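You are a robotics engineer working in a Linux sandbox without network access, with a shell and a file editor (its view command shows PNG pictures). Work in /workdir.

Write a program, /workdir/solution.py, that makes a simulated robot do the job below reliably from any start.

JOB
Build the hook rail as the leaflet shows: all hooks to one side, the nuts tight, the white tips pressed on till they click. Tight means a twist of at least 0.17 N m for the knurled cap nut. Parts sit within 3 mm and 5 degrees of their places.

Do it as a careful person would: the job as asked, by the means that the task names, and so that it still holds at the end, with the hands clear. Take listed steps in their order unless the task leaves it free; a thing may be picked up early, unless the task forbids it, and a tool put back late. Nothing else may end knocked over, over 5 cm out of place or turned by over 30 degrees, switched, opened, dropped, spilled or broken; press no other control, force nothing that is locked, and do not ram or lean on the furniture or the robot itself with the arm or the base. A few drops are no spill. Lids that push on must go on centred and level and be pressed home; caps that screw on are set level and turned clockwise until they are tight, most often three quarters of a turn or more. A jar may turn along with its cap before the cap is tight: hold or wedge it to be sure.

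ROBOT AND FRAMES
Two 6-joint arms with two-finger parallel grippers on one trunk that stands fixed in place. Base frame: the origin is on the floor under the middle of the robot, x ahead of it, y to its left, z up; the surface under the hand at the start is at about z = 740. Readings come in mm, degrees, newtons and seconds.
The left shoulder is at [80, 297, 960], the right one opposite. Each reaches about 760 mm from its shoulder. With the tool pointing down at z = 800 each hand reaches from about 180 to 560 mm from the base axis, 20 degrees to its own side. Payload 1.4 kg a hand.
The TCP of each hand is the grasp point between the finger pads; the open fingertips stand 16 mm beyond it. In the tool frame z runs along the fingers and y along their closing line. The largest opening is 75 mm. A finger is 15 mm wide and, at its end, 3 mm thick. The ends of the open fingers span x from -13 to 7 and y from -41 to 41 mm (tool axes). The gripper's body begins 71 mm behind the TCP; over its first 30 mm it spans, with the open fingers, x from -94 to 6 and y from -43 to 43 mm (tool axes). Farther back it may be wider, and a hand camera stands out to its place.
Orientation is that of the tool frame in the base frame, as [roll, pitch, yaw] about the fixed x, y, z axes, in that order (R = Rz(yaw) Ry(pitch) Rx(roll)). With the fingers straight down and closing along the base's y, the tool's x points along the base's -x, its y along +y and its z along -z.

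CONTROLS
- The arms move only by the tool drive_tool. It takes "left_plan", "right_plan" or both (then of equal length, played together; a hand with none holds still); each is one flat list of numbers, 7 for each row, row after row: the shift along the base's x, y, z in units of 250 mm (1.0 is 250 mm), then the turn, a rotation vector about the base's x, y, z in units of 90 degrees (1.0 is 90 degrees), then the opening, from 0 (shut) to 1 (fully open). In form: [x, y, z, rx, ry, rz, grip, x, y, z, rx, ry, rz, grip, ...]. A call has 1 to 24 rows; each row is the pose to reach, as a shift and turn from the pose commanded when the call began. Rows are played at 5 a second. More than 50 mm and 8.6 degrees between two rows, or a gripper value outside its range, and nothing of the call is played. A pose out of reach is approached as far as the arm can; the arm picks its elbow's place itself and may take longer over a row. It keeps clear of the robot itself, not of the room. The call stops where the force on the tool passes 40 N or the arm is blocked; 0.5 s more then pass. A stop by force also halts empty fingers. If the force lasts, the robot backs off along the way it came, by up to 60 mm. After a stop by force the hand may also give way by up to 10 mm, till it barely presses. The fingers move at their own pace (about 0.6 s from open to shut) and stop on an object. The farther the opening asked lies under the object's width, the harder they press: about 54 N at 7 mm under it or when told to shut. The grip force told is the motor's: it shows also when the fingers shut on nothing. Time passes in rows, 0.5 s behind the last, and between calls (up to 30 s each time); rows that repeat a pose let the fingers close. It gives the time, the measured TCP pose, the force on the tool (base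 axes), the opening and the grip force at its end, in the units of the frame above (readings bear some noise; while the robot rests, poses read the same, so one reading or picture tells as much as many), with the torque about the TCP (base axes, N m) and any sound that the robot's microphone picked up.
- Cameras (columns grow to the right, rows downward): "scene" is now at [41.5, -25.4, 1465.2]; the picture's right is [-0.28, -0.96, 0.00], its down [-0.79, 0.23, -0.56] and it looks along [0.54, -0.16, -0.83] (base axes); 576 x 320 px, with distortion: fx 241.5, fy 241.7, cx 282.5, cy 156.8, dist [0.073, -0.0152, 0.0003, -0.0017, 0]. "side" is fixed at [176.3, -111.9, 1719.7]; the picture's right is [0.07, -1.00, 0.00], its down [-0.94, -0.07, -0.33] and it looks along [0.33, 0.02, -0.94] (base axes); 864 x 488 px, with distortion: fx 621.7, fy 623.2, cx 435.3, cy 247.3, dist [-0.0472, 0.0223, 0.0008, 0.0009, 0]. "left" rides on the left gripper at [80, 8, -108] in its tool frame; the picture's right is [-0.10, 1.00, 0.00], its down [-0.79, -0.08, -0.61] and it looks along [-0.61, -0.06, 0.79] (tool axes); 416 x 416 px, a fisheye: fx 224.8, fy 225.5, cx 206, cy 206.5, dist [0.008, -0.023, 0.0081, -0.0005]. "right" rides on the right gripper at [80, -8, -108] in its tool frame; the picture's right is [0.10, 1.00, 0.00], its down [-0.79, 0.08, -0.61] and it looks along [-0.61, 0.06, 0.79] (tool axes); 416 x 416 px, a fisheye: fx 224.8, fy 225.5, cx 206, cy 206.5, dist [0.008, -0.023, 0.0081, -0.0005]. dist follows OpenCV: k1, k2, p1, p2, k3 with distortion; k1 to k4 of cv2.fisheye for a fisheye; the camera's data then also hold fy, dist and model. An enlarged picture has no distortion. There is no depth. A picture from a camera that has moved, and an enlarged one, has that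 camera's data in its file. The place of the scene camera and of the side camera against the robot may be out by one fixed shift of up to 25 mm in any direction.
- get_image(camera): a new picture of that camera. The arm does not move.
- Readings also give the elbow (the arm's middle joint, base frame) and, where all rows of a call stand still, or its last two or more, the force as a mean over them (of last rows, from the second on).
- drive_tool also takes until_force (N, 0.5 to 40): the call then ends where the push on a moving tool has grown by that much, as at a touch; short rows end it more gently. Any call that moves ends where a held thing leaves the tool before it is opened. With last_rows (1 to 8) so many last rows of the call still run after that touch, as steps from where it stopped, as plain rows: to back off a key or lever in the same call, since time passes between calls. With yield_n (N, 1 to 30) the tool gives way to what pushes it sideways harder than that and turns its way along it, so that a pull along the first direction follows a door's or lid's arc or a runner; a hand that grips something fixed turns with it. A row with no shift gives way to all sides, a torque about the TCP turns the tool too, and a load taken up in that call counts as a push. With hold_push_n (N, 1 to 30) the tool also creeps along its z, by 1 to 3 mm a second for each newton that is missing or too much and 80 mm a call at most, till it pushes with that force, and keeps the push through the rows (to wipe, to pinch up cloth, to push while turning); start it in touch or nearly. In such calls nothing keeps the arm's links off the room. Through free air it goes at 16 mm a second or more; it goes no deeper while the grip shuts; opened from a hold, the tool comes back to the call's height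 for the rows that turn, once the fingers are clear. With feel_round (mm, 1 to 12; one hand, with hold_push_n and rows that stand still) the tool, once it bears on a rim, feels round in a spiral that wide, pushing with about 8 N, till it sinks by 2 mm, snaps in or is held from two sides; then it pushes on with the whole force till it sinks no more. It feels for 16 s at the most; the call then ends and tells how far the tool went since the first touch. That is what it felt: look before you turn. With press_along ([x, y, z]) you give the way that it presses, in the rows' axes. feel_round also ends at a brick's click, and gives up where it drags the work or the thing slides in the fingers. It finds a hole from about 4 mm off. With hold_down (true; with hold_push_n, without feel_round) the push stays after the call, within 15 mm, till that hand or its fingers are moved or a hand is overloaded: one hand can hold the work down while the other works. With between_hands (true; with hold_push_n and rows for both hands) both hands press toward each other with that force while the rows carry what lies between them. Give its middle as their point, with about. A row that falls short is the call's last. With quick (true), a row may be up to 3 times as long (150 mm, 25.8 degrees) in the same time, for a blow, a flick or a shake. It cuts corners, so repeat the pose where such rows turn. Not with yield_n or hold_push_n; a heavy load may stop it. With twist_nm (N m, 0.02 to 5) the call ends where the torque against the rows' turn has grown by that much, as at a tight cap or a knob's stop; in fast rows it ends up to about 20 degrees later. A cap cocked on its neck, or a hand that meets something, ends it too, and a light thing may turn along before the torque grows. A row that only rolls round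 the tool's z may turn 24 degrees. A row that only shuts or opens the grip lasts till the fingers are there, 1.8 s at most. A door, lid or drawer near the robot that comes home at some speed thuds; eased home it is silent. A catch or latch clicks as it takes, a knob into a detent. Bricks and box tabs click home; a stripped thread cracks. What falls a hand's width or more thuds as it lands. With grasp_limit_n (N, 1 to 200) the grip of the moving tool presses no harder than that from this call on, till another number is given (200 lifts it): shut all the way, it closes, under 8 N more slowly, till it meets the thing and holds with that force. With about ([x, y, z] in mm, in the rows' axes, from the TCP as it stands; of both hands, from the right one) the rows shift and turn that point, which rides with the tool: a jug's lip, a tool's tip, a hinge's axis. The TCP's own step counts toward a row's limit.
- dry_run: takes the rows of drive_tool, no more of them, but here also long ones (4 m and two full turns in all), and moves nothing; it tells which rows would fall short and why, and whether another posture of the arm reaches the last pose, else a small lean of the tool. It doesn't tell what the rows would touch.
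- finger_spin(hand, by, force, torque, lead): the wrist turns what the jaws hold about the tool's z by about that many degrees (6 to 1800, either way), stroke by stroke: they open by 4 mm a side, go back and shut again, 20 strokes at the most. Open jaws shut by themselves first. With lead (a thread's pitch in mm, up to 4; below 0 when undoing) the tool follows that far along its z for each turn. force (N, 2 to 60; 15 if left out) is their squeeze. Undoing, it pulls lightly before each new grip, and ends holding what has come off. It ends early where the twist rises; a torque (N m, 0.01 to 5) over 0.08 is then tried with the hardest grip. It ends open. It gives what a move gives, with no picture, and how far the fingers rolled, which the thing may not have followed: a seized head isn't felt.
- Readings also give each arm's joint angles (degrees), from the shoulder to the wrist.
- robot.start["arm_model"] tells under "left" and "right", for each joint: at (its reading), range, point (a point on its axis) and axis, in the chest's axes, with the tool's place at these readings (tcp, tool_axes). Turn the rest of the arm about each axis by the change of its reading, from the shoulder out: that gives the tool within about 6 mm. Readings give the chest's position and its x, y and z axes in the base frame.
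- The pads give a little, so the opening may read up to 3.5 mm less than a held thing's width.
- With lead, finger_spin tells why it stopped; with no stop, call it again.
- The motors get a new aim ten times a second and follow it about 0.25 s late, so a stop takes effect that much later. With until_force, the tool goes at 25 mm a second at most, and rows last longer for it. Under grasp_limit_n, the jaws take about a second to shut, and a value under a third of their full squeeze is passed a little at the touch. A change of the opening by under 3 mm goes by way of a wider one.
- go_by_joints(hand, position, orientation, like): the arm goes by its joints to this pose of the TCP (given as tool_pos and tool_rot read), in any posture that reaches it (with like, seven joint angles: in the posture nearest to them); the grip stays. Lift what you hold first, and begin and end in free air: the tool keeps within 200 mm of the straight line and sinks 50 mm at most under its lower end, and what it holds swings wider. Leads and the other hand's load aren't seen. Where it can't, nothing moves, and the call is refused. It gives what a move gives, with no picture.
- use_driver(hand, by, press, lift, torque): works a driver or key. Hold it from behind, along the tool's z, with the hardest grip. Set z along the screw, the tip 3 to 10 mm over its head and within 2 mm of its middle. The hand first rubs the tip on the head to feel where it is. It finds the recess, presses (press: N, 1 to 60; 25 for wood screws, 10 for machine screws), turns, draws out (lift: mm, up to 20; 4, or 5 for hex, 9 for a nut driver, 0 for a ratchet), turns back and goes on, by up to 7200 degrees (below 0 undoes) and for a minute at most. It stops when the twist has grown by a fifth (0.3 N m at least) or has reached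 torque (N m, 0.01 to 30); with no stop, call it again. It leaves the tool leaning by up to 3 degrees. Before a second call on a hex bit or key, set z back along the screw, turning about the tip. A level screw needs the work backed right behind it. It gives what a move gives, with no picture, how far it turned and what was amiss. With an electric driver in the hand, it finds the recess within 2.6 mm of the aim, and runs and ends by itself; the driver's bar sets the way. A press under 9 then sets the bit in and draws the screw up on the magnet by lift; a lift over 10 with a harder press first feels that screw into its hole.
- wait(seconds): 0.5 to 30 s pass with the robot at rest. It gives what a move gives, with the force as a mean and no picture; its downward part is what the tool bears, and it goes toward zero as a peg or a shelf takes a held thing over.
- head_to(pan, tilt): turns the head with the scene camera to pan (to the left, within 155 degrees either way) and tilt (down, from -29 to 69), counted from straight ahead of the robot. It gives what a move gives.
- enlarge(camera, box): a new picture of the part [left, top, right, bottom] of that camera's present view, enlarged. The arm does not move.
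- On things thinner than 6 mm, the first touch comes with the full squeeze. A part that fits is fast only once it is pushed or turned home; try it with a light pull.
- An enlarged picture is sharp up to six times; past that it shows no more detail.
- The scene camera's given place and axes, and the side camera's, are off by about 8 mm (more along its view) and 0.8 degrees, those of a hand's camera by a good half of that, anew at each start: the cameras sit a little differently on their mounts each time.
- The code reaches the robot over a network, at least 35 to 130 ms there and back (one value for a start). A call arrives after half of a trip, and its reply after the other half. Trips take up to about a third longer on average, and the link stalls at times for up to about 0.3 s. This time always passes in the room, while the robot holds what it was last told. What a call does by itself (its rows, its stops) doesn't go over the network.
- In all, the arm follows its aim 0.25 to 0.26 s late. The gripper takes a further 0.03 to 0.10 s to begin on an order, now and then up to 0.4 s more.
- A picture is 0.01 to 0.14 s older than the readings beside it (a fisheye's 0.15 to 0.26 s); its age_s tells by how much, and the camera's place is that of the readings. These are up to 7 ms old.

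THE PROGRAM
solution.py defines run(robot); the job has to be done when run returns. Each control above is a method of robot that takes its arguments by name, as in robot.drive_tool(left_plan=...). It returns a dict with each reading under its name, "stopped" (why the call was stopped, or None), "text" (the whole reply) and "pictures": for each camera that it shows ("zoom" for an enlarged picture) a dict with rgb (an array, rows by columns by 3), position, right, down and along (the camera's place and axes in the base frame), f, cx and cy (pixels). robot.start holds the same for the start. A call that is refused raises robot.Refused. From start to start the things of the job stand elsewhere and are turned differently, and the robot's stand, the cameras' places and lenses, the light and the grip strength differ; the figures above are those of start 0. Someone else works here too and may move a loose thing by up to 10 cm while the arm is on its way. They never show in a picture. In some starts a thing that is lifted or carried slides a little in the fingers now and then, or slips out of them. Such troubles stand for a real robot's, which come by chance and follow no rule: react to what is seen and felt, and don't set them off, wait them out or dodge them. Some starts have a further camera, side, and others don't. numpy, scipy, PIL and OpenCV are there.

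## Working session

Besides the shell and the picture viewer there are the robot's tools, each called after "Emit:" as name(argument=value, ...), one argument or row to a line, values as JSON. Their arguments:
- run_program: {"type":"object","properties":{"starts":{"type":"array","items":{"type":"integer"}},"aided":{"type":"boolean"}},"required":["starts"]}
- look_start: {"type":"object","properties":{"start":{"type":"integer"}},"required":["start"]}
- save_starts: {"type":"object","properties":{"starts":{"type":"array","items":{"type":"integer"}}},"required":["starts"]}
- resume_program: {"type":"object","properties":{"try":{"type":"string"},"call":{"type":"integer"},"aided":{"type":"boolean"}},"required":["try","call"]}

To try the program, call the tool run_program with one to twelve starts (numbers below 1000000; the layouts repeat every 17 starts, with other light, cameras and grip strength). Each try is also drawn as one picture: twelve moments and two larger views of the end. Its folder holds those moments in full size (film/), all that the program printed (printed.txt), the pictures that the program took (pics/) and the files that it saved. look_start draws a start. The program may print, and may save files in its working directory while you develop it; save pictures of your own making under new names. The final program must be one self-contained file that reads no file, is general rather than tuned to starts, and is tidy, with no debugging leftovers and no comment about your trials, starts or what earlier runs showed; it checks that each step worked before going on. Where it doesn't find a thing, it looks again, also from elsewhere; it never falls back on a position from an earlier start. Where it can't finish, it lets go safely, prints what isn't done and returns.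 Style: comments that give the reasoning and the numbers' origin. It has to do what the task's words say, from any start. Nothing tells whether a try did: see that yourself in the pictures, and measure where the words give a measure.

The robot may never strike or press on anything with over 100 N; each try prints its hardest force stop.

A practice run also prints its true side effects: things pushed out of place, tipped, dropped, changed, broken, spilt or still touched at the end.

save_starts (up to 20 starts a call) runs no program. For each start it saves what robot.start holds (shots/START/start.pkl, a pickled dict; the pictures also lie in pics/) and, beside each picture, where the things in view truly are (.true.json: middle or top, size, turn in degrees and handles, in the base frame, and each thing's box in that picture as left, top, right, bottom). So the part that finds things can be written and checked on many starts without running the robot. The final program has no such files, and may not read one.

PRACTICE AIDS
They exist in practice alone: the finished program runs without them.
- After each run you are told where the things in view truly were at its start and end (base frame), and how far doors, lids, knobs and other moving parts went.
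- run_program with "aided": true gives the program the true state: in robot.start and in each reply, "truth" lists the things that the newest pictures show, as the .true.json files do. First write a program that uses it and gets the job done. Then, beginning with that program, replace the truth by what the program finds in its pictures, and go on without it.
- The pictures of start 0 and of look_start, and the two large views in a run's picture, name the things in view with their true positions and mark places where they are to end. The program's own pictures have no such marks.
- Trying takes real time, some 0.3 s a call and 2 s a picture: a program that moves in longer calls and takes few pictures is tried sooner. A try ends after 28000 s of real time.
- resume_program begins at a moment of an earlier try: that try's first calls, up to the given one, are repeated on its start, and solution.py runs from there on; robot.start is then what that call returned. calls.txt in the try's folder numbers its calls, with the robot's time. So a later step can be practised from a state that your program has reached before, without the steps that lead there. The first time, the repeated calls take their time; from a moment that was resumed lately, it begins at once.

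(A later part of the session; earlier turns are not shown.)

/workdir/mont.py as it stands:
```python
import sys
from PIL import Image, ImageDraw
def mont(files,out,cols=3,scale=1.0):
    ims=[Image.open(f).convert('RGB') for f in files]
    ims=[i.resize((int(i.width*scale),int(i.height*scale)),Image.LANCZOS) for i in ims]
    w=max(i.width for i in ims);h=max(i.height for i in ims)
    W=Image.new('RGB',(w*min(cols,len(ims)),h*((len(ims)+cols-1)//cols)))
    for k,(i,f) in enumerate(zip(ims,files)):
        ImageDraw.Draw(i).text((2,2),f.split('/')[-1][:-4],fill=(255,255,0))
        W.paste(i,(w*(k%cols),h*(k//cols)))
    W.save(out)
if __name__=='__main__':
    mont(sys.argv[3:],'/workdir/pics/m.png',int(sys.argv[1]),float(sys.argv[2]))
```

```bash
cd /workdir && cat src/70_build.py; cat dev/00_log.py dev/main.py
```

```text
# ---------------------------------------------------------------- building the rail

# The leaflet's steps after the plate, and how high over the table each part's foot ends up.
SEAT_HEIGHTS = dict(spacer=8.0, bar=24.0, hook=26.0, nut=42.0, tip=54.0)
# How far each slides down its stud or prong before it has to be turned or pressed, if at all.
SLIDES = dict(spacer=48.0, bar=32.0, hook=26.0, nut=6.5, tip=4.5)
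# Where to try next if it doesn't slip on, along and across the line of sight. The chamfers
# catch from about 1.2 mm, and along that line the camera errs most.
PECKS = [(0, 0), (1.5, 0), (-1.5, 0), (0, 1.5), (0, -1.5), (3, 0), (-3, 0), (1.7, 1.7), (-1.7, -1.7), (1.7, -1.7), (-1.7, 1.7)]
FITTING_TILTS = [tilt for tilt in TILTS if abs(tilt) <= 30]
PITCH = 1.25             # of the M8 studs; from the thread's start a nut has 7.5 mm to go
NUT_TURN = 7.5 / PITCH * 360
SNUG, TIGHT = 0.20, 0.24     # N m; the job asks for 0.17, and the pads slip at about 0.3
TURNING_OPENING = 38.0
ATTEMPTS = 6


def seats(kind):
    """Where the parts of a kind belong, in the plate's frame. The prongs point to the robot."""
    lift = UP * SEAT_HEIGHTS[kind]
    if kind == "bar":
        return [Thing(kind, lift)]
    return [Thing(kind, place + lift - PRONG * (kind == "tip"), turn(2, 180)) for place in STUD_PLACES]


class Job(Hands):

    # -- getting a part into the right hand

    def fetch(self, seat):
        """Take a part for this seat; one out of reach is brought nearer first. Gives the
        pose that it is to have on the rail."""
        target, kind, arm = [(0, self.on_plate(seat))], seat.kind, self.right
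        for part in sorted((p for p in self.loose if p.kind == kind), key=lambda p: norm(p.pos - arm.base)):
            for _ in range(3):
                plan = self.transfer(arm, part, target, grips(kind, FITTING_TILTS))
                if plan:
                    grip, start, end = plan
                    log("== fetch", kind, grip.tilt, grip.turned, grip.roll, part.pos, end.yaw, arm.reply["time_s"])
                    self.park(self.left)
                    self.take(arm, grip, start, part)
                    return end
                plan = kind != "bar" and self.relay(part)
                if not plan:
                    break
                helper, grip, start, end = plan
                log("== relay", helper.side, kind, grip.hold, grip.tilt, grip.turned, part.pos, end.pos, arm.reply["time_s"])
                self.park(self.left if helper is arm else arm)
                if not helper.sightings:
                    self.calibrate(helper)
                self.take(helper, grip, start, part)
                part = self.set_down(helper, end)
        raise Setback("no %s is in sight and in reach" % kind)

    def relay(self, part):
        """An arm, a grip and the part's poses before and after, to move it within the right hand's reach."""
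        spots = self.free_spots(part, self.right)
        gentle = [tilt for tilt in TILTS if abs(tilt) <= 40]
        for arm, tilts in ((self.right, gentle), (self.left, TILTS), (self.right, TILTS[len(gentle):])):
            plan = self.transfer(arm, part, spots, grips(part.kind, tilts, prong=True))
            if plan:
                return arm, *plan
        return None

    # -- onto its stud or prong

    def find_pin(self, kind, top):
        """Where the right hand's camera sees the top of the stud or prong that is expected
        at `top`; for the bar, the middle between the studs' tops. Gives the rail's yaw too."""
        arm, spot, spread = self.right, UP * STUD_TOP, [2, 2, 1.5, 0.1, 0.1]
        cover = [arm.load.carried_by(*arm.pose)]
        if kind == "bar":
            # The stud under the camera gives the place, and the plate's long edge the yaw.
            place = min(STUD_PLACES, key=lambda place: norm(self.plate.world(place) - arm.lens.pos))
            stud = self.look(arm, Thing("stud", top - spot + self.plate.axes @ place), 13, spread + [0], cover=cover)
            slab = Thing("plate", stud.pos - self.plate.axes @ place, self.plate.axes, SHAPES["plate"][:1])
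            view = arm.close_view(stud.pos, 45)
            slab = best_fit(view, slab, 3, [2, 0, 0, 0, 0, 1.5], (-2, -1, 0, 1, 2), cover + self.fitted + [arm.fingers_in(view)])
            log("  slab", slab.pos - stud.pos + self.plate.axes @ place, slab.yaw - self.plate.yaw, slab.match)
            show(view, [slab], "slab", cover)
            found = self.plate.at(stud.pos - slab.axes @ place, slab.axes)
            found.match = stud.match
        elif kind in ("nut", "tip"):
            # Among so much chrome a short pin is easily mistaken, so its hook is found first.
            hook = min((part for part in self.fitted if part.kind == "hook"), key=lambda part: norm(part.pos - top))
            spot = UP * (STUD_TOP - SEAT_HEIGHTS["hook"]) if kind == "nut" else PRONG + UP * PRONG_TOP
            pin = Lathe([(4, HUB_TOP), (4, spot[2] - 1.6), (2.9, spot[2])]) if kind == "nut" else HOOK_ARM[0]
            solids = hook.solids + ([pin] if kind == "nut" else cap_nut(UP * HUB_TOP))
            view = arm.close_view(hook.skin if kind == "tip" else [top, top - 30 * UP], 17 if kind == "tip" else 26)
            cover.append(arm.fingers_in(view))
            whole = best_fit(view, Thing("hook", hook.pos, hook.axes, solids), 13, spread + [2], (-2, 0, 2), cover)
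            found = best_fit(view, Thing("pin", whole.pos, whole.axes, [pin]), 1.5, [1, 1, 1, 0, 0, 0], cover=cover)
            log("  hook", whole.pos - hook.pos, whole.match, found.pos - whole.pos)
            show(view, [whole, found], "pin", cover)
        else:
            found = self.look(arm, Thing("stud", top - spot, self.plate.axes), 13, spread + [0], cover=cover)
        log("pin", found.world(spot) - top, found.match)
        if found.match < 0.3:
            raise Setback("the place for a %s is not in sight" % kind)
        self.track_plate(top, found.world(spot))
        return found.world(spot), found.yaw

    def track_plate(self, expected, seen):
        """The plate slides easily. Share a miss at one point out between a shift (3 mm are
        likely) and a turn (1.5 degrees), allowing 1.5 mm for the sighting itself."""
        rates = np.c_[np.eye(2), np.radians(np.cross(UP, expected - self.plate.pos))[:2]]
        likely = np.diag([3.0, 3.0, 1.5]) ** 2
        change = likely @ rates.T @ np.linalg.solve(rates @ likely @ rates.T + 1.5 ** 2 * np.eye(2), (seen - expected)[:2])
        self.move_plate(self.plate.at(self.plate.pos + change * [1, 1, 0], turn(2, change[2]) @ self.plate.axes))

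    def line_up(self, seat, place):
        """Find out how the load lies to its stud or prong. Gives the hand's pose at which
        the load's hole is right on the top of it."""
        arm, kind = self.right, seat.kind
        mouth = UP * 4 * (kind == "hook")          # a hook's lips hang 4 mm under its saddle
        top = self.plate.world(seat.pos * [1, 1, 0] + UP * (SEAT_HEIGHTS["hook"] + PRONG_TOP if kind == "tip" else STUD_TOP))
        meeting = lambda: holding(arm.load, place.at(top - mouth))
        pos, axes = meeting()
        across = unit(axes[:, 1] * [1, 1, 0])
        across *= np.sign(across @ (arm.base - pos))
        if kind in ROUND:
            # The pin has to show under the near side of the load.
            to_camera = pos + 18 * UP + axes @ arm.mount[0] - top
            hidden = HOLDS[kind][0] / 2 + 7 - 18 * norm(to_camera[:2]) / to_camera[2]
            hover = pos + 18 * UP - max(hidden, 0) * unit(to_camera * [1, 1, 0]), axes
        else:
            # Bar and hook hide the stud, so they look from beside it.
            hover = pos + 18 * UP + across * (40 if kind == "bar" else 34), axes
        self.travel(arm, hover)
        arm.settle(*hover)
        seen = self.check_load(arm)
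        top, yaw = self.find_pin(kind, top)
        if kind == "bar":
            place = place.at(place.pos, turn(2, yaw))
        else:
            if kind == "hook":
                place = self.on_plate(seat)
            # One picture leaves open how far away the load is. Resting its rim on the
            # top tells its height, and with that its place along the line of sight.
            pos, axes = meeting()
            arm.move(pos + across * (5.5 if kind == "tip" else 7) + 8 * UP, axes, step=15.0)
            if not arm.lower(16):
                raise Setback("a %s met nothing where its place was seen" % kind)
            rise = top[2] - arm.load.carried_by(*arm.pose).world(mouth)[2]
            log("touch", rise, arm.force)
            arm.load = raised(seen, rise).seen_from(*seen.view.tool)
            arm.move(arm.goal[0] + 6 * UP)
        return meeting()

    def slip_on(self, kind, meeting):
        """Lower the load as far as it slides. Rubbing about for the hole would only drag
        the plate along, so after a miss the hand lifts and tries beside."""
        arm, (pos, axes) = self.right, meeting
        along, across = flat(heading(axes[:, 0]) + 180), unit(axes[:, 1] * [1, 1, 0])
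        depth = lambda: pos[2] - arm.pose[0][2]
        # The bar has to meet four studs at once, and its ends may hang some mm low.
        rise, swings = (9, (0, 0.6, -0.6)) if kind == "bar" else (5, (0,))
        for swing, (ahead, aside) in itertools.product(swings, PECKS):
            over, axes = pos + ahead * along + aside * across + rise * UP, turn(2, swing) @ meeting[1]
            arm.settle(over, axes)
            arm.lower(rise + SLIDES[kind] + 6, 6)
            log("peck", ahead, aside, "depth", depth(), (arm.pose[0] - pos)[:2], arm.force)
            if arm.width < 3:
                raise Setback("a %s has slipped out of the hand" % kind)
            if depth() > min(5, SLIDES[kind] - 2.5):
                break
            arm.move(arm.goal[0] * [1, 1, 0] + UP * over[2])
        else:
            raise Setback("a %s would not go on" % kind)
        # A hole that leans on its stud catches at the ledge under the thread, and a hook's
        # lips on the bar's edges. A shake frees it.
        rock = dict(hook=2.8, bar=0.4).get(kind, 0)
        for attempt in range(9):
            if depth() > SLIDES[kind] - 2.5:
                return
            here = arm.goal[0] + 2 * UP
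            arm.play([(here + flat(120.0 * k + 90 * attempt) * 2.5 * 0.8 ** k, turn(2, 2 * (-0.7) ** k) @ axes) for k in range(7)]
                     + [(here + flat(100.0 * attempt) * 0.8 * (attempt > 0), turn(2, rock * (0, 1, -1)[attempt % 3]) @ axes)])
            arm.lower(SLIDES[kind] - depth() + 4, 9)
            log("shake", depth(), (arm.pose[0] - pos)[:2], arm.force)
        if depth() < SLIDES[kind] - 2.5:
            raise Setback("a %s sticks on its way down" % kind)

    # -- nuts and tips

    def spanner(self, nut):
        """The grip, and the first and last yaw, for long clockwise strokes round this nut.
        A far one needs a tilted hand; the roll joint allows 102 degrees to either side."""
        arm, best = self.right, (None, 0, 0)
        yaws = heading(nut.pos - arm.base) + np.linspace(102, -102, 25)
        things = self.things()
        for grip in grips("nut", range(0, 45, 5)):
            poses = [grip.on(nut.at(nut.pos - 7.5 * UP, turn(2, yaw))) for yaw in yaws]
            first = None
            for yaw, pose in zip(yaws, poses):
                if arm.slack(pose[0] + 10 * UP, pose[1]) > 4 and arm.clearance([pose], TURNING_OPENING, things) > 2:
                    first = yaw if first is None else first
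                    if first - yaw > best[1] - best[2] + 10 * (grip is not best[0]):
                        best = grip, first, yaw
                else:
                    first = None
            if best[1] - best[2] > 190:
                break
        return best

    def screw(self):
        """Turn the nut that the right hand has set on its stud until it is tight."""
        arm = self.right
        nut = arm.load.carried_by(*arm.goal)
        grip, first, last = self.spanner(nut)
        if first - last < 30:
            raise Setback("there is no room to turn a nut")
        log("spanner", grip.tilt, first - last)
        arm.load, tilt, turned, stops = None, arm.hold.tilt, 0.0, 0
        yaw = lambda: (first + last) / 2 + wrap(heading(arm.pose[1][:, 1]) - 90 - (first + last) / 2)
        at = lambda yaw, sunk, tilt=grip.tilt: Grip("nut", tilt).on(nut.at(nut.pos - sunk * UP, turn(2, yaw)))
        sunk = lambda turned: min(turned, NUT_TURN) / 360 * PITCH
        while turned < NUT_TURN + 500:
            start = (first + last) / 2 + 10 if stops % 2 else first
            arm.grip(TURNING_OPENING)
            count = int(max(abs(start - yaw()) / 22, abs(grip.tilt - tilt) / 8)) + 2
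            back = [at(y, sunk(turned), t) for y, t in np.linspace((yaw(), tilt), (start, grip.tilt), count)[1:]]
            if arm.play(back + back[-1:], quick=True):
                raise Setback("the hand was stopped beside a nut")
            arm.grip(0)
            tilt = grip.tilt
            if abs(arm.width + PAD_GIVE - grip.width) > 3.2:
                raise Setback("the fingers missed a nut")
            if stops % 2:
                # A slow pull with a fresh grip proves it. Leaning on it keeps the plate from turning too.
                why = arm.play([at(start - a, sunk(turned) + 2.5) for a in np.arange(0, 23, 2.0)], twist_nm=TIGHT)
            else:
                quick = turned + start - last < NUT_TURN - 250
                angles = np.linspace(0, start - last, int((start - last - 1) / (17 if quick else 8.5)) + 2)[1:]
                why = arm.play([at(start - a, sunk(turned + a)) for a in angles], twist_nm=SNUG, quick=bool(quick))
            turned += start - yaw()
            log("stroke", round(turned), arm.width, arm.force, arm.moment[2], arm.pose[0][2] - at(0, sunk(turned))[0][2], why and why[14:60])
            if why and "torque" in why:
                stops += 1
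                if stops >= 2 and turned > NUT_TURN - 400:
                    return
            elif stops % 2:
                stops += 1
            if stops > 6:
                break
        raise Setback("a nut does not get tight as it should")

    def press(self, meeting):
        """Push the tip home. It snaps at about 9 N, 12 mm down, and at 14 N the rail would
        begin to tip over its front edge; hence the small steps."""
        arm, snapped = self.right, False
        depth = lambda: meeting[0][2] - arm.pose[0][2]
        for _ in range(12):
            arm.move(arm.goal[0] - 1.5 * UP)
            snapped = snapped or "snap" in arm.reply["text"] or "click" in arm.reply["text"]
            log("press", depth(), arm.pose[0][2] - arm.goal[0][2], arm.force, snapped)
            if arm.force[2] > (8 if snapped else 15) or snapped and depth() > 12:
                break
        if not snapped:
            raise Setback("a tip does not click")

    # -- the whole job

    def fit(self, seat):
        arm, kind = self.right, seat.kind
        place = self.fetch(seat)
        meeting = self.line_up(seat, place)
        self.slip_on(kind, meeting)
        opening = arm.hold.opening
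        if kind == "nut":
            self.screw()
        elif kind == "tip":
            self.press(meeting)
            arm.move(arm.pose[0])
        self.release(arm, opening)
        self.fitted.append(self.on_plate(seat))

    def recover(self):
        """Get the hands free and clear, and look at the table anew."""
        for arm in (self.right, self.left):
            if arm.load and arm.width > 3:
                arm.move(arm.goal[0] * [1, 1, 0] + UP * max(arm.goal[0][2], TABLE + 100), step=6.0)
                part = arm.load.carried_by(*arm.pose)
                if part.kind == "bar":
                    spots = [(0, part.at(self.blocks[0].pos, self.blocks[0].axes))]
                else:
                    spots = self.free_spots(part, self.right)
                spot = self.best_place(arm, Grip(arm.hold.hold, arm.hold.tilt, arm.hold.turned), spots, None)[1]
                self.set_down(arm, spot, look=False)
            elif arm.goal[0][2] < TABLE + 100:
                self.release(arm, max(arm.width + 14, arm.opening))
            arm.load = None
        self.survey()

    def build(self):
        self.survey()
        self.calibrate(self.right)
        for kind in SEAT_HEIGHTS:
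            for seat in seats(kind):
                for attempt in range(ATTEMPTS):
                    try:
                        self.fit(seat)
                        break
                    except Setback as setback:
                        log("SETBACK", setback, self.right.reply["time_s"])
                        if attempt == ATTEMPTS - 1:
                            raise
                        self.recover()
            save_state(self, kind)
        self.park(self.right)


_log=[None,0,None]
def log(*a):
    if _log[0] is None: _log[0]=open('log.txt','w')
    f=lambda x: np.array2string(x,precision=1,suppress_small=True,max_line_width=300) if isinstance(x,np.ndarray) else '%.2f'%x if isinstance(x,float) else str(x)
    _log[0].write(' '.join(map(f,a))+'\n');_log[0].flush()
def show(view,things,name,cover=()):
    import pickle
    im=(255*(np.clip(view.rgb,0,255)/255.)**.7).astype(np.uint8)
    for t in things:
        for x,y in outline(view,t,1.,cover)[1]: im[int(round(y)),int(round(x))]=(255,0,0)
    cv2.putText(im,'%d %s '%(_log[1],name)+' '.join('%.2f'%t.match for t in things),(3,14),0,.5,(0,255,255),1)
    cv2.imwrite('v%03d_%s.jpg'%(_log[1],name),im[...,::-1],[1,92])
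    if name=='map': view=copy.copy(view);view.rgb=np.clip(view.rgb,0,255).astype(np.uint8)
    pickle.dump((dict(view.__dict__),[(t.kind,t.pos,t.axes) for t in things],[(t.kind,t.pos,t.axes,getattr(t,'opening',None)) for t in cover]),open('v%03d_%s.pkl'%(_log[1],name),'wb'))
    _log[1]+=1
def save_state(J,name):
    import pickle
    T=lambda t:(t.kind,t.pos,t.axes)
    d=dict(plate=T(J.plate),loose=[T(t) for t in J.loose],fitted=[T(t) for t in J.fitted],head_error=J.head_error,start=J.robot.start,
        arms={a.side:dict(errors=a.errors,mount=a.mount,aim=a.aim,opening=a.opening,sightings=a.sightings,read=a.read,width=a.width,reply={k:v for k,v in a.reply.items() if k!='pictures'}) for a in (J.right,J.left)},
        blocks=[(b.pos,b.axes,[s.corners for s in b.solids]) for b in J.blocks],leaflet=J.leaflet and (J.leaflet.pos,J.leaflet.axes,J.leaflet.solids[0].corners),map=(J.map.grey,dict(J.map.view.__dict__,rgb=J.map.view.rgb.astype(np.uint8))))
    if hasattr(J,'last'):
        g=J.last[0];d['last']=((g.hold,g.tilt,g.turned,g.roll),T(J.last[1]),T(J.last[2]))
    pickle.dump(d,open(name+'.pkl','wb'));log('STATE',name,J.right.reply['time_s'],'call',J.robot.n,J.robot.T)
def load_state(robot,f):
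    import pickle
    d=pickle.load(open(f,'rb'));robot=Timed(robot);robot.start=d['start'];J=Job(robot)
    J.plate=Thing(*d['plate']);J.loose=[Thing(*t) for t in d['loose']];J.fitted=[Thing(*t) for t in d['fitted']];J.head_error=d['head_error']
    for a in (J.right,J.left): a.__dict__.update(d['arms'][a.side])
    J.blocks=[Thing('rest',p,a,[Hull(c) for c in cs]) for p,a,cs in d.get('blocks',[])]
    J.leaflet=d['leaflet'] and Thing('leaflet',*d['leaflet'][:2],[Hull(d['leaflet'][2])])
    J.map=Survey.__new__(Survey);J.map.grey=d['map'][0];J.map.view=View.__new__(View);J.map.view.__dict__.update(d['map'][1])
    J.stand=J.map.stand()
    if 'last' in d: J.last=Grip(*d['last'][0]),Thing(*d['last'][1]),Thing(*d['last'][2])
    return J
class Timed:
    def __init__(s,r): s.__dict__.update(r=r,T={},n=0)
    def __setattr__(s,k,v): s.__dict__[k]=v
    def __getattr__(s,k):
        import time
        f=getattr(s.r,k)
        if k in ('start','Refused'): return f
        def g(**a):
            t=time.time();r=f(**a);e=s.T.setdefault(k,[0,0]);e[0]+=1;e[1]+=round(time.time()-t,1);s.n+=1;return r
        return g

def run(robot):
    try:
        Job(Timed(robot)).build();log('DONE')
    except Exception:
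        import traceback;log('FAILED',traceback.format_exc())
```

```bash
cd /workdir; cat lib.py ld.py tplan.py stats.py tid.py iddata.py sub.py; ls runs | tail -50; ls runs/022_start17 | head -30
```

```text
import glob,pickle,json,sys
for f in sorted(glob.glob('/workdir/src/*.py')): exec(compile(open(f).read(),f,'exec'))
from PIL import Image
class Fake:
    def __init__(s,start): s.start=start
def load_pic(png):
    d=json.load(open(png[:-4]+'.json'));d['rgb']=np.array(Image.open(png).convert('RGB'));return d
def sheet(ims,cols,out='/workdir/pics/m.png',scale=1):
    ims=[cv2.resize(np.ascontiguousarray(i),None,fx=scale,fy=scale,interpolation=cv2.INTER_AREA if scale<1 else cv2.INTER_CUBIC) for i in ims]
    h=max(i.shape[0] for i in ims);w=max(i.shape[1] for i in ims)
    W=np.zeros((h*((len(ims)+cols-1)//cols),w*min(cols,len(ims)),3),np.uint8)
    for k,i in enumerate(ims): W[h*(k//cols):h*(k//cols)+i.shape[0],w*(k%cols):w*(k%cols)+i.shape[1]]=i
    Image.fromarray(W).save(out)
def draw(view,things,cover=(),gamma=.7,text='',step=.8,up=1):
    im=(255*(view.rgb/255.)**gamma).astype(np.uint8)
    if up!=1: im=cv2.resize(im,None,fx=up,fy=up,interpolation=cv2.INTER_CUBIC)
    for t in things:
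        for x,y in (outline(view,t,step,cover)[1]+.5)*up-.5:
            im[int(round(y)),int(round(x))]=(255,0,0)
    cv2.putText(im,text,(3,14),0,.45,(0,255,255),1)
    return im
np.set_printoptions(linewidth=200,suppress=True)
def tune(D,shape,p0,steps,rounds=3):
    """D: [views, thing, spread, cover]; joint Gauss-Newton by coordinate probing"""
    p=np.array(p0,float);steps=np.array(steps,float)
    def ev(p,keep=False):
        S=shape(p);c=0
        for e in D:
            r=refine(e[0],Thing(e[1].kind,e[1].pos,e[1].axes,S),e[2],cover=e[3]);c+=getattr(r,'soft',0)
            if keep: e[1]=r
        return c/len(D)
    for k in range(rounds):
        ev(p,True);c0=ev(p)
        for i in range(len(p)):
            for sg in (1,-1):
                moved=False
                while True:
                    q=p.copy();q[i]+=sg*steps[i];c=ev(q)
                    if c<=c0: break
                    p,c0,moved=q,c,True
                if moved: break
        print(k,p.round(2),round(c0,4),flush=True);steps*=.55
    ev(p,True)
    return p
def log(*a): pass
def show(*a,**k): pass
def load_view(f):
    d,th,cov=pickle.load(open(f,'rb'));v=View.__new__(View);v.__dict__.update(d)
    return v,[Thing(*t) for t in th if t[0] in SHAPES],cov
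from lib import *
exec(open('dev/00_log.py').read().replace('def log(','def _log_(').replace('def show(','def _show_('))
def state(run,name):
    d=pickle.load(open(f'/workdir/runs/{run}/{name}.pkl','rb'))
    return load_state(Fake(d['start']),f'/workdir/runs/{run}/{name}.pkl')
from lib import *
import time
def world(s):
    d=pickle.load(open(f'runs/007_start{s}/data.pkl','rb'));w=pickle.load(open('/tmp/worlds.pkl','rb'))[s]
    P=Job(Fake(d['start']));R,L=P.right,P.left
    R.errors[6:9]=L.errors[6:9]=w['off']
    P.map=Survey([View(t) for t in d['tiles']])
    T=[Thing(*t) for t in w['things']];P.plate=T[-2];bar=T[-1];P.loose=T[:-2]+[bar];P.leaflet=Thing('leaflet',*w['leaf'][:2],[Hull(np.unique(w['leaf'][2],axis=0))])
    P.stand=P.map.stand()
    return P
def go(s):
    P=world(s);R,L=P.right,P.left
    t0=time.time();print('start',s,end=' ')
    for kind in ('spacer','bar','hook','nut','tip'):
        out=[]
        for seat in seats(kind):
            tg=P.on_plate(seat)
            c=sorted([p for p in P.loose if p.kind==kind],key=lambda p:norm(p.pos-R.base))
            if not c: continue
            part=c[0];txt=''
            for n in range(3):
                r=P.transfer(R,part,[(0,tg)],grips(kind,FITTING_TILTS))
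                if r: txt+='F%d'%r[0].tilt+('(%d,%d)'%(r[0].turned,r[0].roll) if kind=='bar' else '');break
                if kind=='bar': txt+='NONE';break
                r=P.relay(part) if hasattr(P,'relay') else None
                if not r: txt+='NONE'+str(part.pos.round());break
                A,g,_,end=r
                txt+='%s%s%d>'%(A.side[0],'p'*(g.hold=='prong'),g.tilt);P.loose.remove(part);part=end;P.loose.append(part)
            if kind=='nut' and hasattr(P,'spanner'):
                g,a,b=P.spanner(tg.at(tg.pos+7*UP));txt+='[%d:%d]'%(g.tilt,a-b)
            P.loose.remove(part);P.fitted.append(tg);out.append(txt)
        print('|',kind,*out,end=' ')
    print(round(time.time()-t0),flush=True)
if __name__=='__main__':
    for s in map(int,sys.argv[1:]): go(s)
import sys,re,glob,collections
S=collections.defaultdict(list)
for d in sys.argv[1:]:
  for f in sorted(glob.glob('/workdir/runs/%s_*/log.txt'%d)):
    kind=None
    for l in open(f):
        w=l.split()
        if l.startswith('== fetch'): kind=w[2];cur=dict(p=0,s=0,t=None,d=None,tilt=w[3]);S[kind].append(cur)
        elif l.startswith('peck'): cur['p']+=1;cur['d']=float(w[4]);cur['at']=(w[1],w[2])
        elif l.startswith('shake'): cur['s']+=1;cur['d']=float(w[1])
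        elif l.startswith('touch'): cur['t']=float(w[1])
for k,v in S.items():
    v=[c for c in v if c['p']]
    print(k,len(v),'pecks',dict(sorted(collections.Counter(c['p'] for c in v).items())),'shakes',dict(sorted(collections.Counter(c['s'] for c in v).items())))
    print('   depth',' '.join('%.0f'%c['d'] for c in v));print('   touch',' '.join('%.1f'%c['t'] for c in v if c['t'] is not None))
    print('   late',[(c['tilt'],)+c['at'] for c in v if c['p']>1])
from iddata import *
import lib,time
from multiprocessing import Pool
def job(e):
    name,lab,views,mid=e;t0=time.time();L=[]
    lib.log=lambda *a:L.append(a[1:])
    covers=[[Thing('fingers',*v.tool,fingers(75,80))] for v in views]
    S=Survey(views[:1]);found=[];txt=''
    for k in range(3):
        B=[p for p in S.blobs(covers[0]+found) if norm(S.ground(p,TABLE+10)-mid-10*UP).min()<18]
        if not B: break
        L.clear();r=S.recognise(max(B,key=len),views,covers)
        txt+=' >> %s: '%(r and r.kind)+' | '.join('%s %.2f %.2f'%l[:3] for l in sorted(L,key=lambda l:-l[1]*l[2])[:3])
        if not r: break
        found.append(r)
    ok=found and (found[0].kind==lab or lab=='side' and 'lying hook' in found[0].kind)
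    return '%s %s %s%s %.0fs'%('ok ' if ok else 'BAD',name,lab,txt,time.time()-t0),draw(views[1],found,text=name)
if __name__=='__main__':
    D=[e for e in data() if len(sys.argv)<2 or e[0] in sys.argv or e[1] in sys.argv]
    R=Pool(2).map(job,D,1)
    for r in R: print(r[0])
    sheet([r[1] for r,e in zip(R,D) if e[1] not in('spacer','tip','nut')][:24],6,scale=.65)
from lib import *
LAB={19:'54 hook,56 spacer,58 spacer,60 lying nut,62 tip,64 lying nut,66 lying tip,68 spacer,70 hook,72 hook,74 lying tip',
20:'54 nut,56 hook,58 hook,60 nut,62 nut,64 lying spacer,66 tip,68 tip,70 spacer,72 tip,74 side',
22:'53 side,55 side,57 spacer,59 upturned nut,61 spacer,63 tip,65 nut,67 tip,69 nut,71 spacer',
23:'52 hook,54 side,56 spacer,58 spacer,60 side,62 tip,64 lying nut,66 nut,68 spacer,70 lying tip,72 spacer,74 nut,76 tip,78 upturned hook',
28:'49 tip,51 spacer,53 spacer,55 hook,57 side,59 tip,61 upturned hook,63 lying nut,65 nut,67 spacer,69 tip,71 nut'}
def data():
    for s,t in LAB.items():
        for e in t.split(','):
            n,lab=e.split(' ',1);n=int(n)
            vs=[load_view(f'runs/023_start{s}/v{k:03d}_id.pkl') for k in (n,n+1)]
            yield f'{s}/{n}',lab,[v[0] for v in vs],vs[0][1][0].pos
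def sub(f,a,b):
    f='/workdir/'+f;s=open(f).read();assert s.count(a)==1,(f,a,s.count(a));open(f,'w').write(s.replace(a,b))
007_start11
007_start13
007_start14
007_start16
007_start2
007_start4
007_start5
007_start6
007_start7
008_start0
008_start14
008_start7
009_start0
009_start1
009_start3
010_start1
011_start0
011_start1
011_start3
012_start1
012_start3
012_start6
012_start8
013_start1
013_start3
014_start3
015_start1
016_start1
017_start1
018_start1
019_start1
020_start1
021_start1
022_start17
022_start18
022_start19
022_start20
022_start21
022_start22
022_start23
022_start24
022_start25
022_start26
022_start27
022_start28
023_start19
023_start20
023_start22
023_start23
023_start28
calls.txt
film
film.png
log.txt
pics
printed.txt
solution.py
spacer.pkl
v000_map.jpg
v000_map.pkl
v001_fingers.jpg
v001_fingers.pkl
v002_fingers.jpg
v002_fingers.pkl
v003_plate.jpg
v003_plate.pkl
v004_stud.jpg
v004_stud.pkl
v005_stud.jpg
v005_stud.pkl
v006_stud.jpg
v006_stud.pkl
v007_stud.jpg
v007_stud.pkl
v008_stud.jpg
v008_stud.pkl
v009_stud.jpg
v009_stud.pkl
v010_stud.jpg
v010_stud.pkl
```

```bash
cd /workdir && python3 mont.py 2 0.55 runs/022_start17/v000_map.jpg runs/022_start18/v000_map.jpg runs/022_start27/v000_map.jpg runs/022_start28/v000_map.jpg; cat runs/022_start21/log.txt | head -120
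```

```text
survey 9.70 bar 537 -148, hook 613 -388, hook 549 396, hook 357 -531, hook 325 -336, hook 349 -284, nut 527 132, nut 502 84, nut 460 25, nut 333 71, spacer 399 -47, spacer 355 -33, spacer 350 -139, spacer 260 -270, tip 609 -53, tip 410 83, tip 382 -207, tip 331 -427, [ 455.4 -296.3  740. ]
fingers right [-1.2 -6.  -2.9] 0.47
fingers right [-1.6 -5.9 -2.7] [ 0.1 -0.1  0. ] 0.55
  settle [-0.2  0.4 -0.3] [ 0.  -0.   0.1]
  settle [ 1.3 -0.5  1. ] [-0.3  0.   0. ]
  settle [ 1.3 -0.3 -0.3] [-0.2 -0.  -0. ]
  settle [-0.8 -0.7  0.2] [ 0.  -0.  -0.1]
  settle [1.  1.1 0.4] [ 0.  -0.2  0.2]
  settle [-0.1 -1.  -0.1] [ 0.  -0.  -0.2]
  settle [-0.3  0.9 -0.7] [ 0.   0.1 -0.1]
table [378.4  19.9 757.6] [-1.7 -1.8  0.5]
table [ 297.9 -199.4  755.5] [0.4 0.3 2.8]
table [ 419.7 -519.9  758.2] [-0.5 -0.2  1.1]
cal [-0.   0.5  1.8  0.5 -0.3 -3.6 19.8 -3.3  4.9  0.1 -1.2  0.  -0.8  0.4 -0.3] [ 452.3 -295.8  738.9] [0.4 0.3 1.  0.5 1.4 7.6 2.6 1.  3.4 2.4 2.8 2.9 1.4 2.3 3.9 2.8 1.  1.  0.5 1.6 3.1] [-0.5 -0.7  1.3]
== fetch spacer 0 0.00 0.00 [ 260.3 -270.2  740. ] 20.86 96.00
  settle [-0.2 -0.   0.9] [-0.  -0.   0.2]
look spacer [-4.2 -0.5 -1.1] [-4.7 -0.6 -0.2] 0.00 0.79
  settle [0.1 0.3 0.5] [0.1 0.  0.1]
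look spacer [ 0.1 -0.3 -0.4] [ 0.2 -0.1 -0.4] 0.00 0.86
shut 18.00 [-1.2 -0.5  0.4] [-1.6 -0.3 -1. ]
held 18.00 [ 0.6 -0.1 -1.3] [ 0.  -0.1  0.1] 0.90
  settle [-1.3 -0.5 -0.8] [-0.   0.2  0. ]
held 18.00 [-0.1 -0.   0.3] [-0.   0.1  0.1] 0.93
pin [1.8 0.8 0. ] 0.67
touch 1.79 [-0.6  0.2  1.5]
  settle [-0.5  0.2 -1. ] [-0.  -0.  -0.1]
peck 0 0 depth 47.26 [-1.4 -0.1] [3.  0.4 1.6]
== fetch spacer 0 0.00 0.00 [ 350.1 -138.6  740. ] 10.46 132.20
  settle [ 0.8  0.6 -0.4] [ 0.1 -0.1 -0.1]
look spacer [-2.3  0.1 -1.4] [-2.9 -0.  -0.2] 0.00 0.80
  settle [-1.1 -0.8 -1.1] [-0.1  0.1 -0.2]
look spacer [-0.  -0.2 -1. ] [-0.  -0.1 -0.5] 0.00 0.93
shut 17.40 [-1.5 -0.1  0. ] [ 0.1 -0.  -1.2]
held 17.40 [ 0.1 -0.   0.5] [-0.2 -0.5  0. ] 0.95
  settle [-0.1  0.1 -1.9] [ 0.  -0.   0.1]
held 17.40 [-0.1 -0.   0.3] [0.1 0.1 0.1] 0.96
pin [-0.5 -1.  -0.2] 0.76
touch 1.77 [-0.1 -1.1  0.8]
  settle [-0.   0.5 -1.5] [-0.1 -0.   0.1]
peck 0 0 depth 47.25 [-0.8  0.2] [2.7 0.8 1.9]
== fetch spacer 0 0.00 0.00 [355.3 -32.5 740. ] -9.47 165.70
  settle [-0.2 -1.2 -2.1] [-0.   0.2  0. ]
look spacer [ 0.2  1.5 -0.8] [-0.2  1.3 -0.1] 0.00 0.73
  settle [-0.4 -0.  -0.3] [0.  0.1 0.1]
look spacer [-2.1 -1.1 -1.9] [-1.3 -0.7 -0.4] 0.00 0.90
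shut 17.70 [-0.5 -0.5  1.1] [-0.5  0.2  0.3]
held 17.70 [-0.8 -0.   0.6] [-0.3 -0.4  0.1] 0.89
  settle [1.6 0.6 0.4] [-0.3 -0.3  0. ]
held 17.70 [-0.1 -0.   0.1] [ 0.  -0.   0.1] 0.92
pin [-1.1 -0.2  0.1] 0.57
touch 1.61 [-0.3 -0.4  0.5]
  settle [ 1.  -0.1  0.1] [ 0.  -0.3 -0. ]
peck 0 0 depth 46.94 [-0.4  0.9] [ 1.6 -0.5  1.1]
== fetch spacer 0 0.00 0.00 [399.  -46.5 740. ] -19.62 201.20
  settle [-1.2 -0.8 -1.7] [-0.1  0.2  0.1]
look spacer [-0.5  2.1 -1. ] [-0.9  2.  -0.2] 0.00 0.73
  settle [-1.4 -1.  -1.3] [-0.1  0.2 -0. ]
look spacer [-0.4 -0.4 -0.5] [-0.2 -0.2 -0.3] 0.00 0.88
shut 18.60 [2.4 2.5 4.1] [-0.  -0.1  1.1]
held 18.60 [ 0.7 -0.   1.3] [-0.1 -0.5  0.1] 0.93
  settle [2.  0.5 0.4] [-0.1 -0.2 -0.1]
held 18.60 [ 0. -0. -0.] [0.1 0.  0. ] 0.95
pin [ 0.7 -1.4  0.8] 0.70
touch 1.23 [-2.1  0.5 -0.3]
  settle [ 0.9  0.5 -1.6] [-0.1 -0.1 -0.2]
peck 0 0 depth 47.27 [-0.6  0.9] [ 3.  -1.2  2.9]
STATE spacer 236.80 call 145 {'drive_tool': [91, 239.9999999999999], 'head_to': [1, 0.9], 'get_image': [2, 3.8], 'enlarge': [51, 74.20000000000003]}
== fetch bar 0 90 0 [ 537.2 -147.7  754. ] 0.53 236.80
  settle [-1.1 -0.7 -2.2] [-0.1  0.2  0. ]
look bar [ 0.7 -0.4 -0.7] [ 0.7 -0.4 -0.7] -0.43 0.72
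  settle [-0.5 -0.7 -0.5] [ 0.  -0.1 -0. ]
look bar [ 0.2 -1.3  0.9] [ 0.2 -1.3  0.9] 0.15 0.48
shut 29.40 [3.5 1.6 4. ] [-0.3  0.7 -0.7]
held 29.40 [-0.8 -0.2  0.6] [ 0.2 -1.6 -0.3] 0.75
  settle [-1.5  1.2 -1.5] [ 0.3  0.2 -0. ]
held 29.40 [0.2 0.2 0.7] [-0.2  1.5 -0.2] 0.44
pin [ 1.5 -0.7 -0.4] 0.81
  settle [-0.6  0.2  0.2] [ 0.2  0.1 -0. ]
peck 0 0 depth 16.29 [-1.  -0.1] [ 1.8  0.6 -1.9]
shake 23.60 [-1.   0.3] [-3.4  0.3  0.2]
shake 23.25 [-1.1  1.4] [-0.8  0.   1.5]
shake 23.77 [-0.9 -0.3] [-2.2  0.3  1.6]
shake 23.50 [-0.9  0.4] [ 2.  -0.5  3. ]
shake 31.15 [-0.9  1.5] [-2.  -0.2  0.2]
STATE bar 296.70 call 179 {'drive_tool': [114, 301.7], 'head_to': [1, 0.9], 'get_image': [2, 3.8], 'enlarge': [62, 90.40000000000002]}
== relay right hook hook 0 15 [ 324.8 -336.3  740. ] [ 260. -520.  740.] 296.70
  settle [ 1.2  1.2 -0.1] [-0.1  0.2  0.1]
look hook [-4.9  0.1 -0.6] [-5.2  0.1 -0.1] -0.09 0.71
  settle [-0.5 -0.1 -0.4] [0.  0.3 0.1]
look hook [-0.7 -0.1 -0.3] [-0.2 -0.  -0.3] 0.33 0.64
shut 17.70 [-0.1 -0.4  3.2] [ 0.3 -0.5  0.7]
held 17.70 [ 0.5 -0.5  0.1] [-1.1  0.   8.5] 0.49
held 17.70 [-0.5  0.4  0.4] [ 1.  -1.2  1.7] 0.78
set down True [ 0.9 -0.3  2.4]
== fetch hook 0 180 0.00 [ 260.9 -520.3  740. ] -179.47 331.50
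  settle [ 0.1 -0.3  0. ] [-0.1  0.1  0.1]
look hook [-0.2 -2.1  0. ] [-0.1 -2.2  0. ] 0.60 0.57
  settle [ 0.1 -0.4 -0.5] [-0.   0.1  0. ]
look hook [-0.8  0.2  0.7] [-0.3  0.1  0.1] 0.47 0.64
shut 18.60 [-2.3  1.8  2.4] [-0.  -0.4  0.1]
held 18.60 [-1.7 -1.2 -1.4] [-1.4  1.3 -5.2] 0.34
  settle [ 0.8 -0.4  0.2] [ 0.2 -0.1 -0.2]
held 18.60 [0.8 1.2 0.1] [ 1.4 -1.7 -5.4] 0.70
pin [-1.   3.2 -0.2] 0.78
touch 2.33 [-0.6 -0.3  0.7]
  settle [ 0.6  0.3 -0. ] [-0.1 -0.2  0.1]
peck 0 0 depth 25.23 [-0.1 -0.1] [0.2 1.  1.6]
== fetch hook 0 180 0.00 [ 348.8 -284.   740. ] -179.26 374.90
  settle [ 1.  -0.3 -0.5] [ 0.   0.  -0.1]
look hook [-4.1  1.6 -0.3] [-4.2  1.7 -0. ] -0.75 0.55
  settle [-0.9 -0.2 -0.7] [-0.1  0.3 -0.2]
look hook [-1.  -0.  -0.8] [-0.4 -0.3 -1. ] 0.38 0.74
shut 18.90 [ 0.  -0.5  3.4] [-0.2  0.1  0. ]
held 18.90 [ 0.1 -0.2  0.2] [ 0.3 -1.  -0.7] 0.72
  settle [ 0.7  0.6 -0.6] [ 0.1 -0.1  0.1]
held 18.90 [-0.2 -0.   0.2] [-0. -0. -0.] 0.79
pin [-1.  -0.4  0.3] 0.80
touch 2.63 [-0.4 -0.3  0.4]
  settle [ 1.1  0.2 -1.9] [ 0.1 -0.2  0. ]
peck 0 0 depth 25.43 [-0.3 -0. ] [-2.6 -0.4 -0.4]
```

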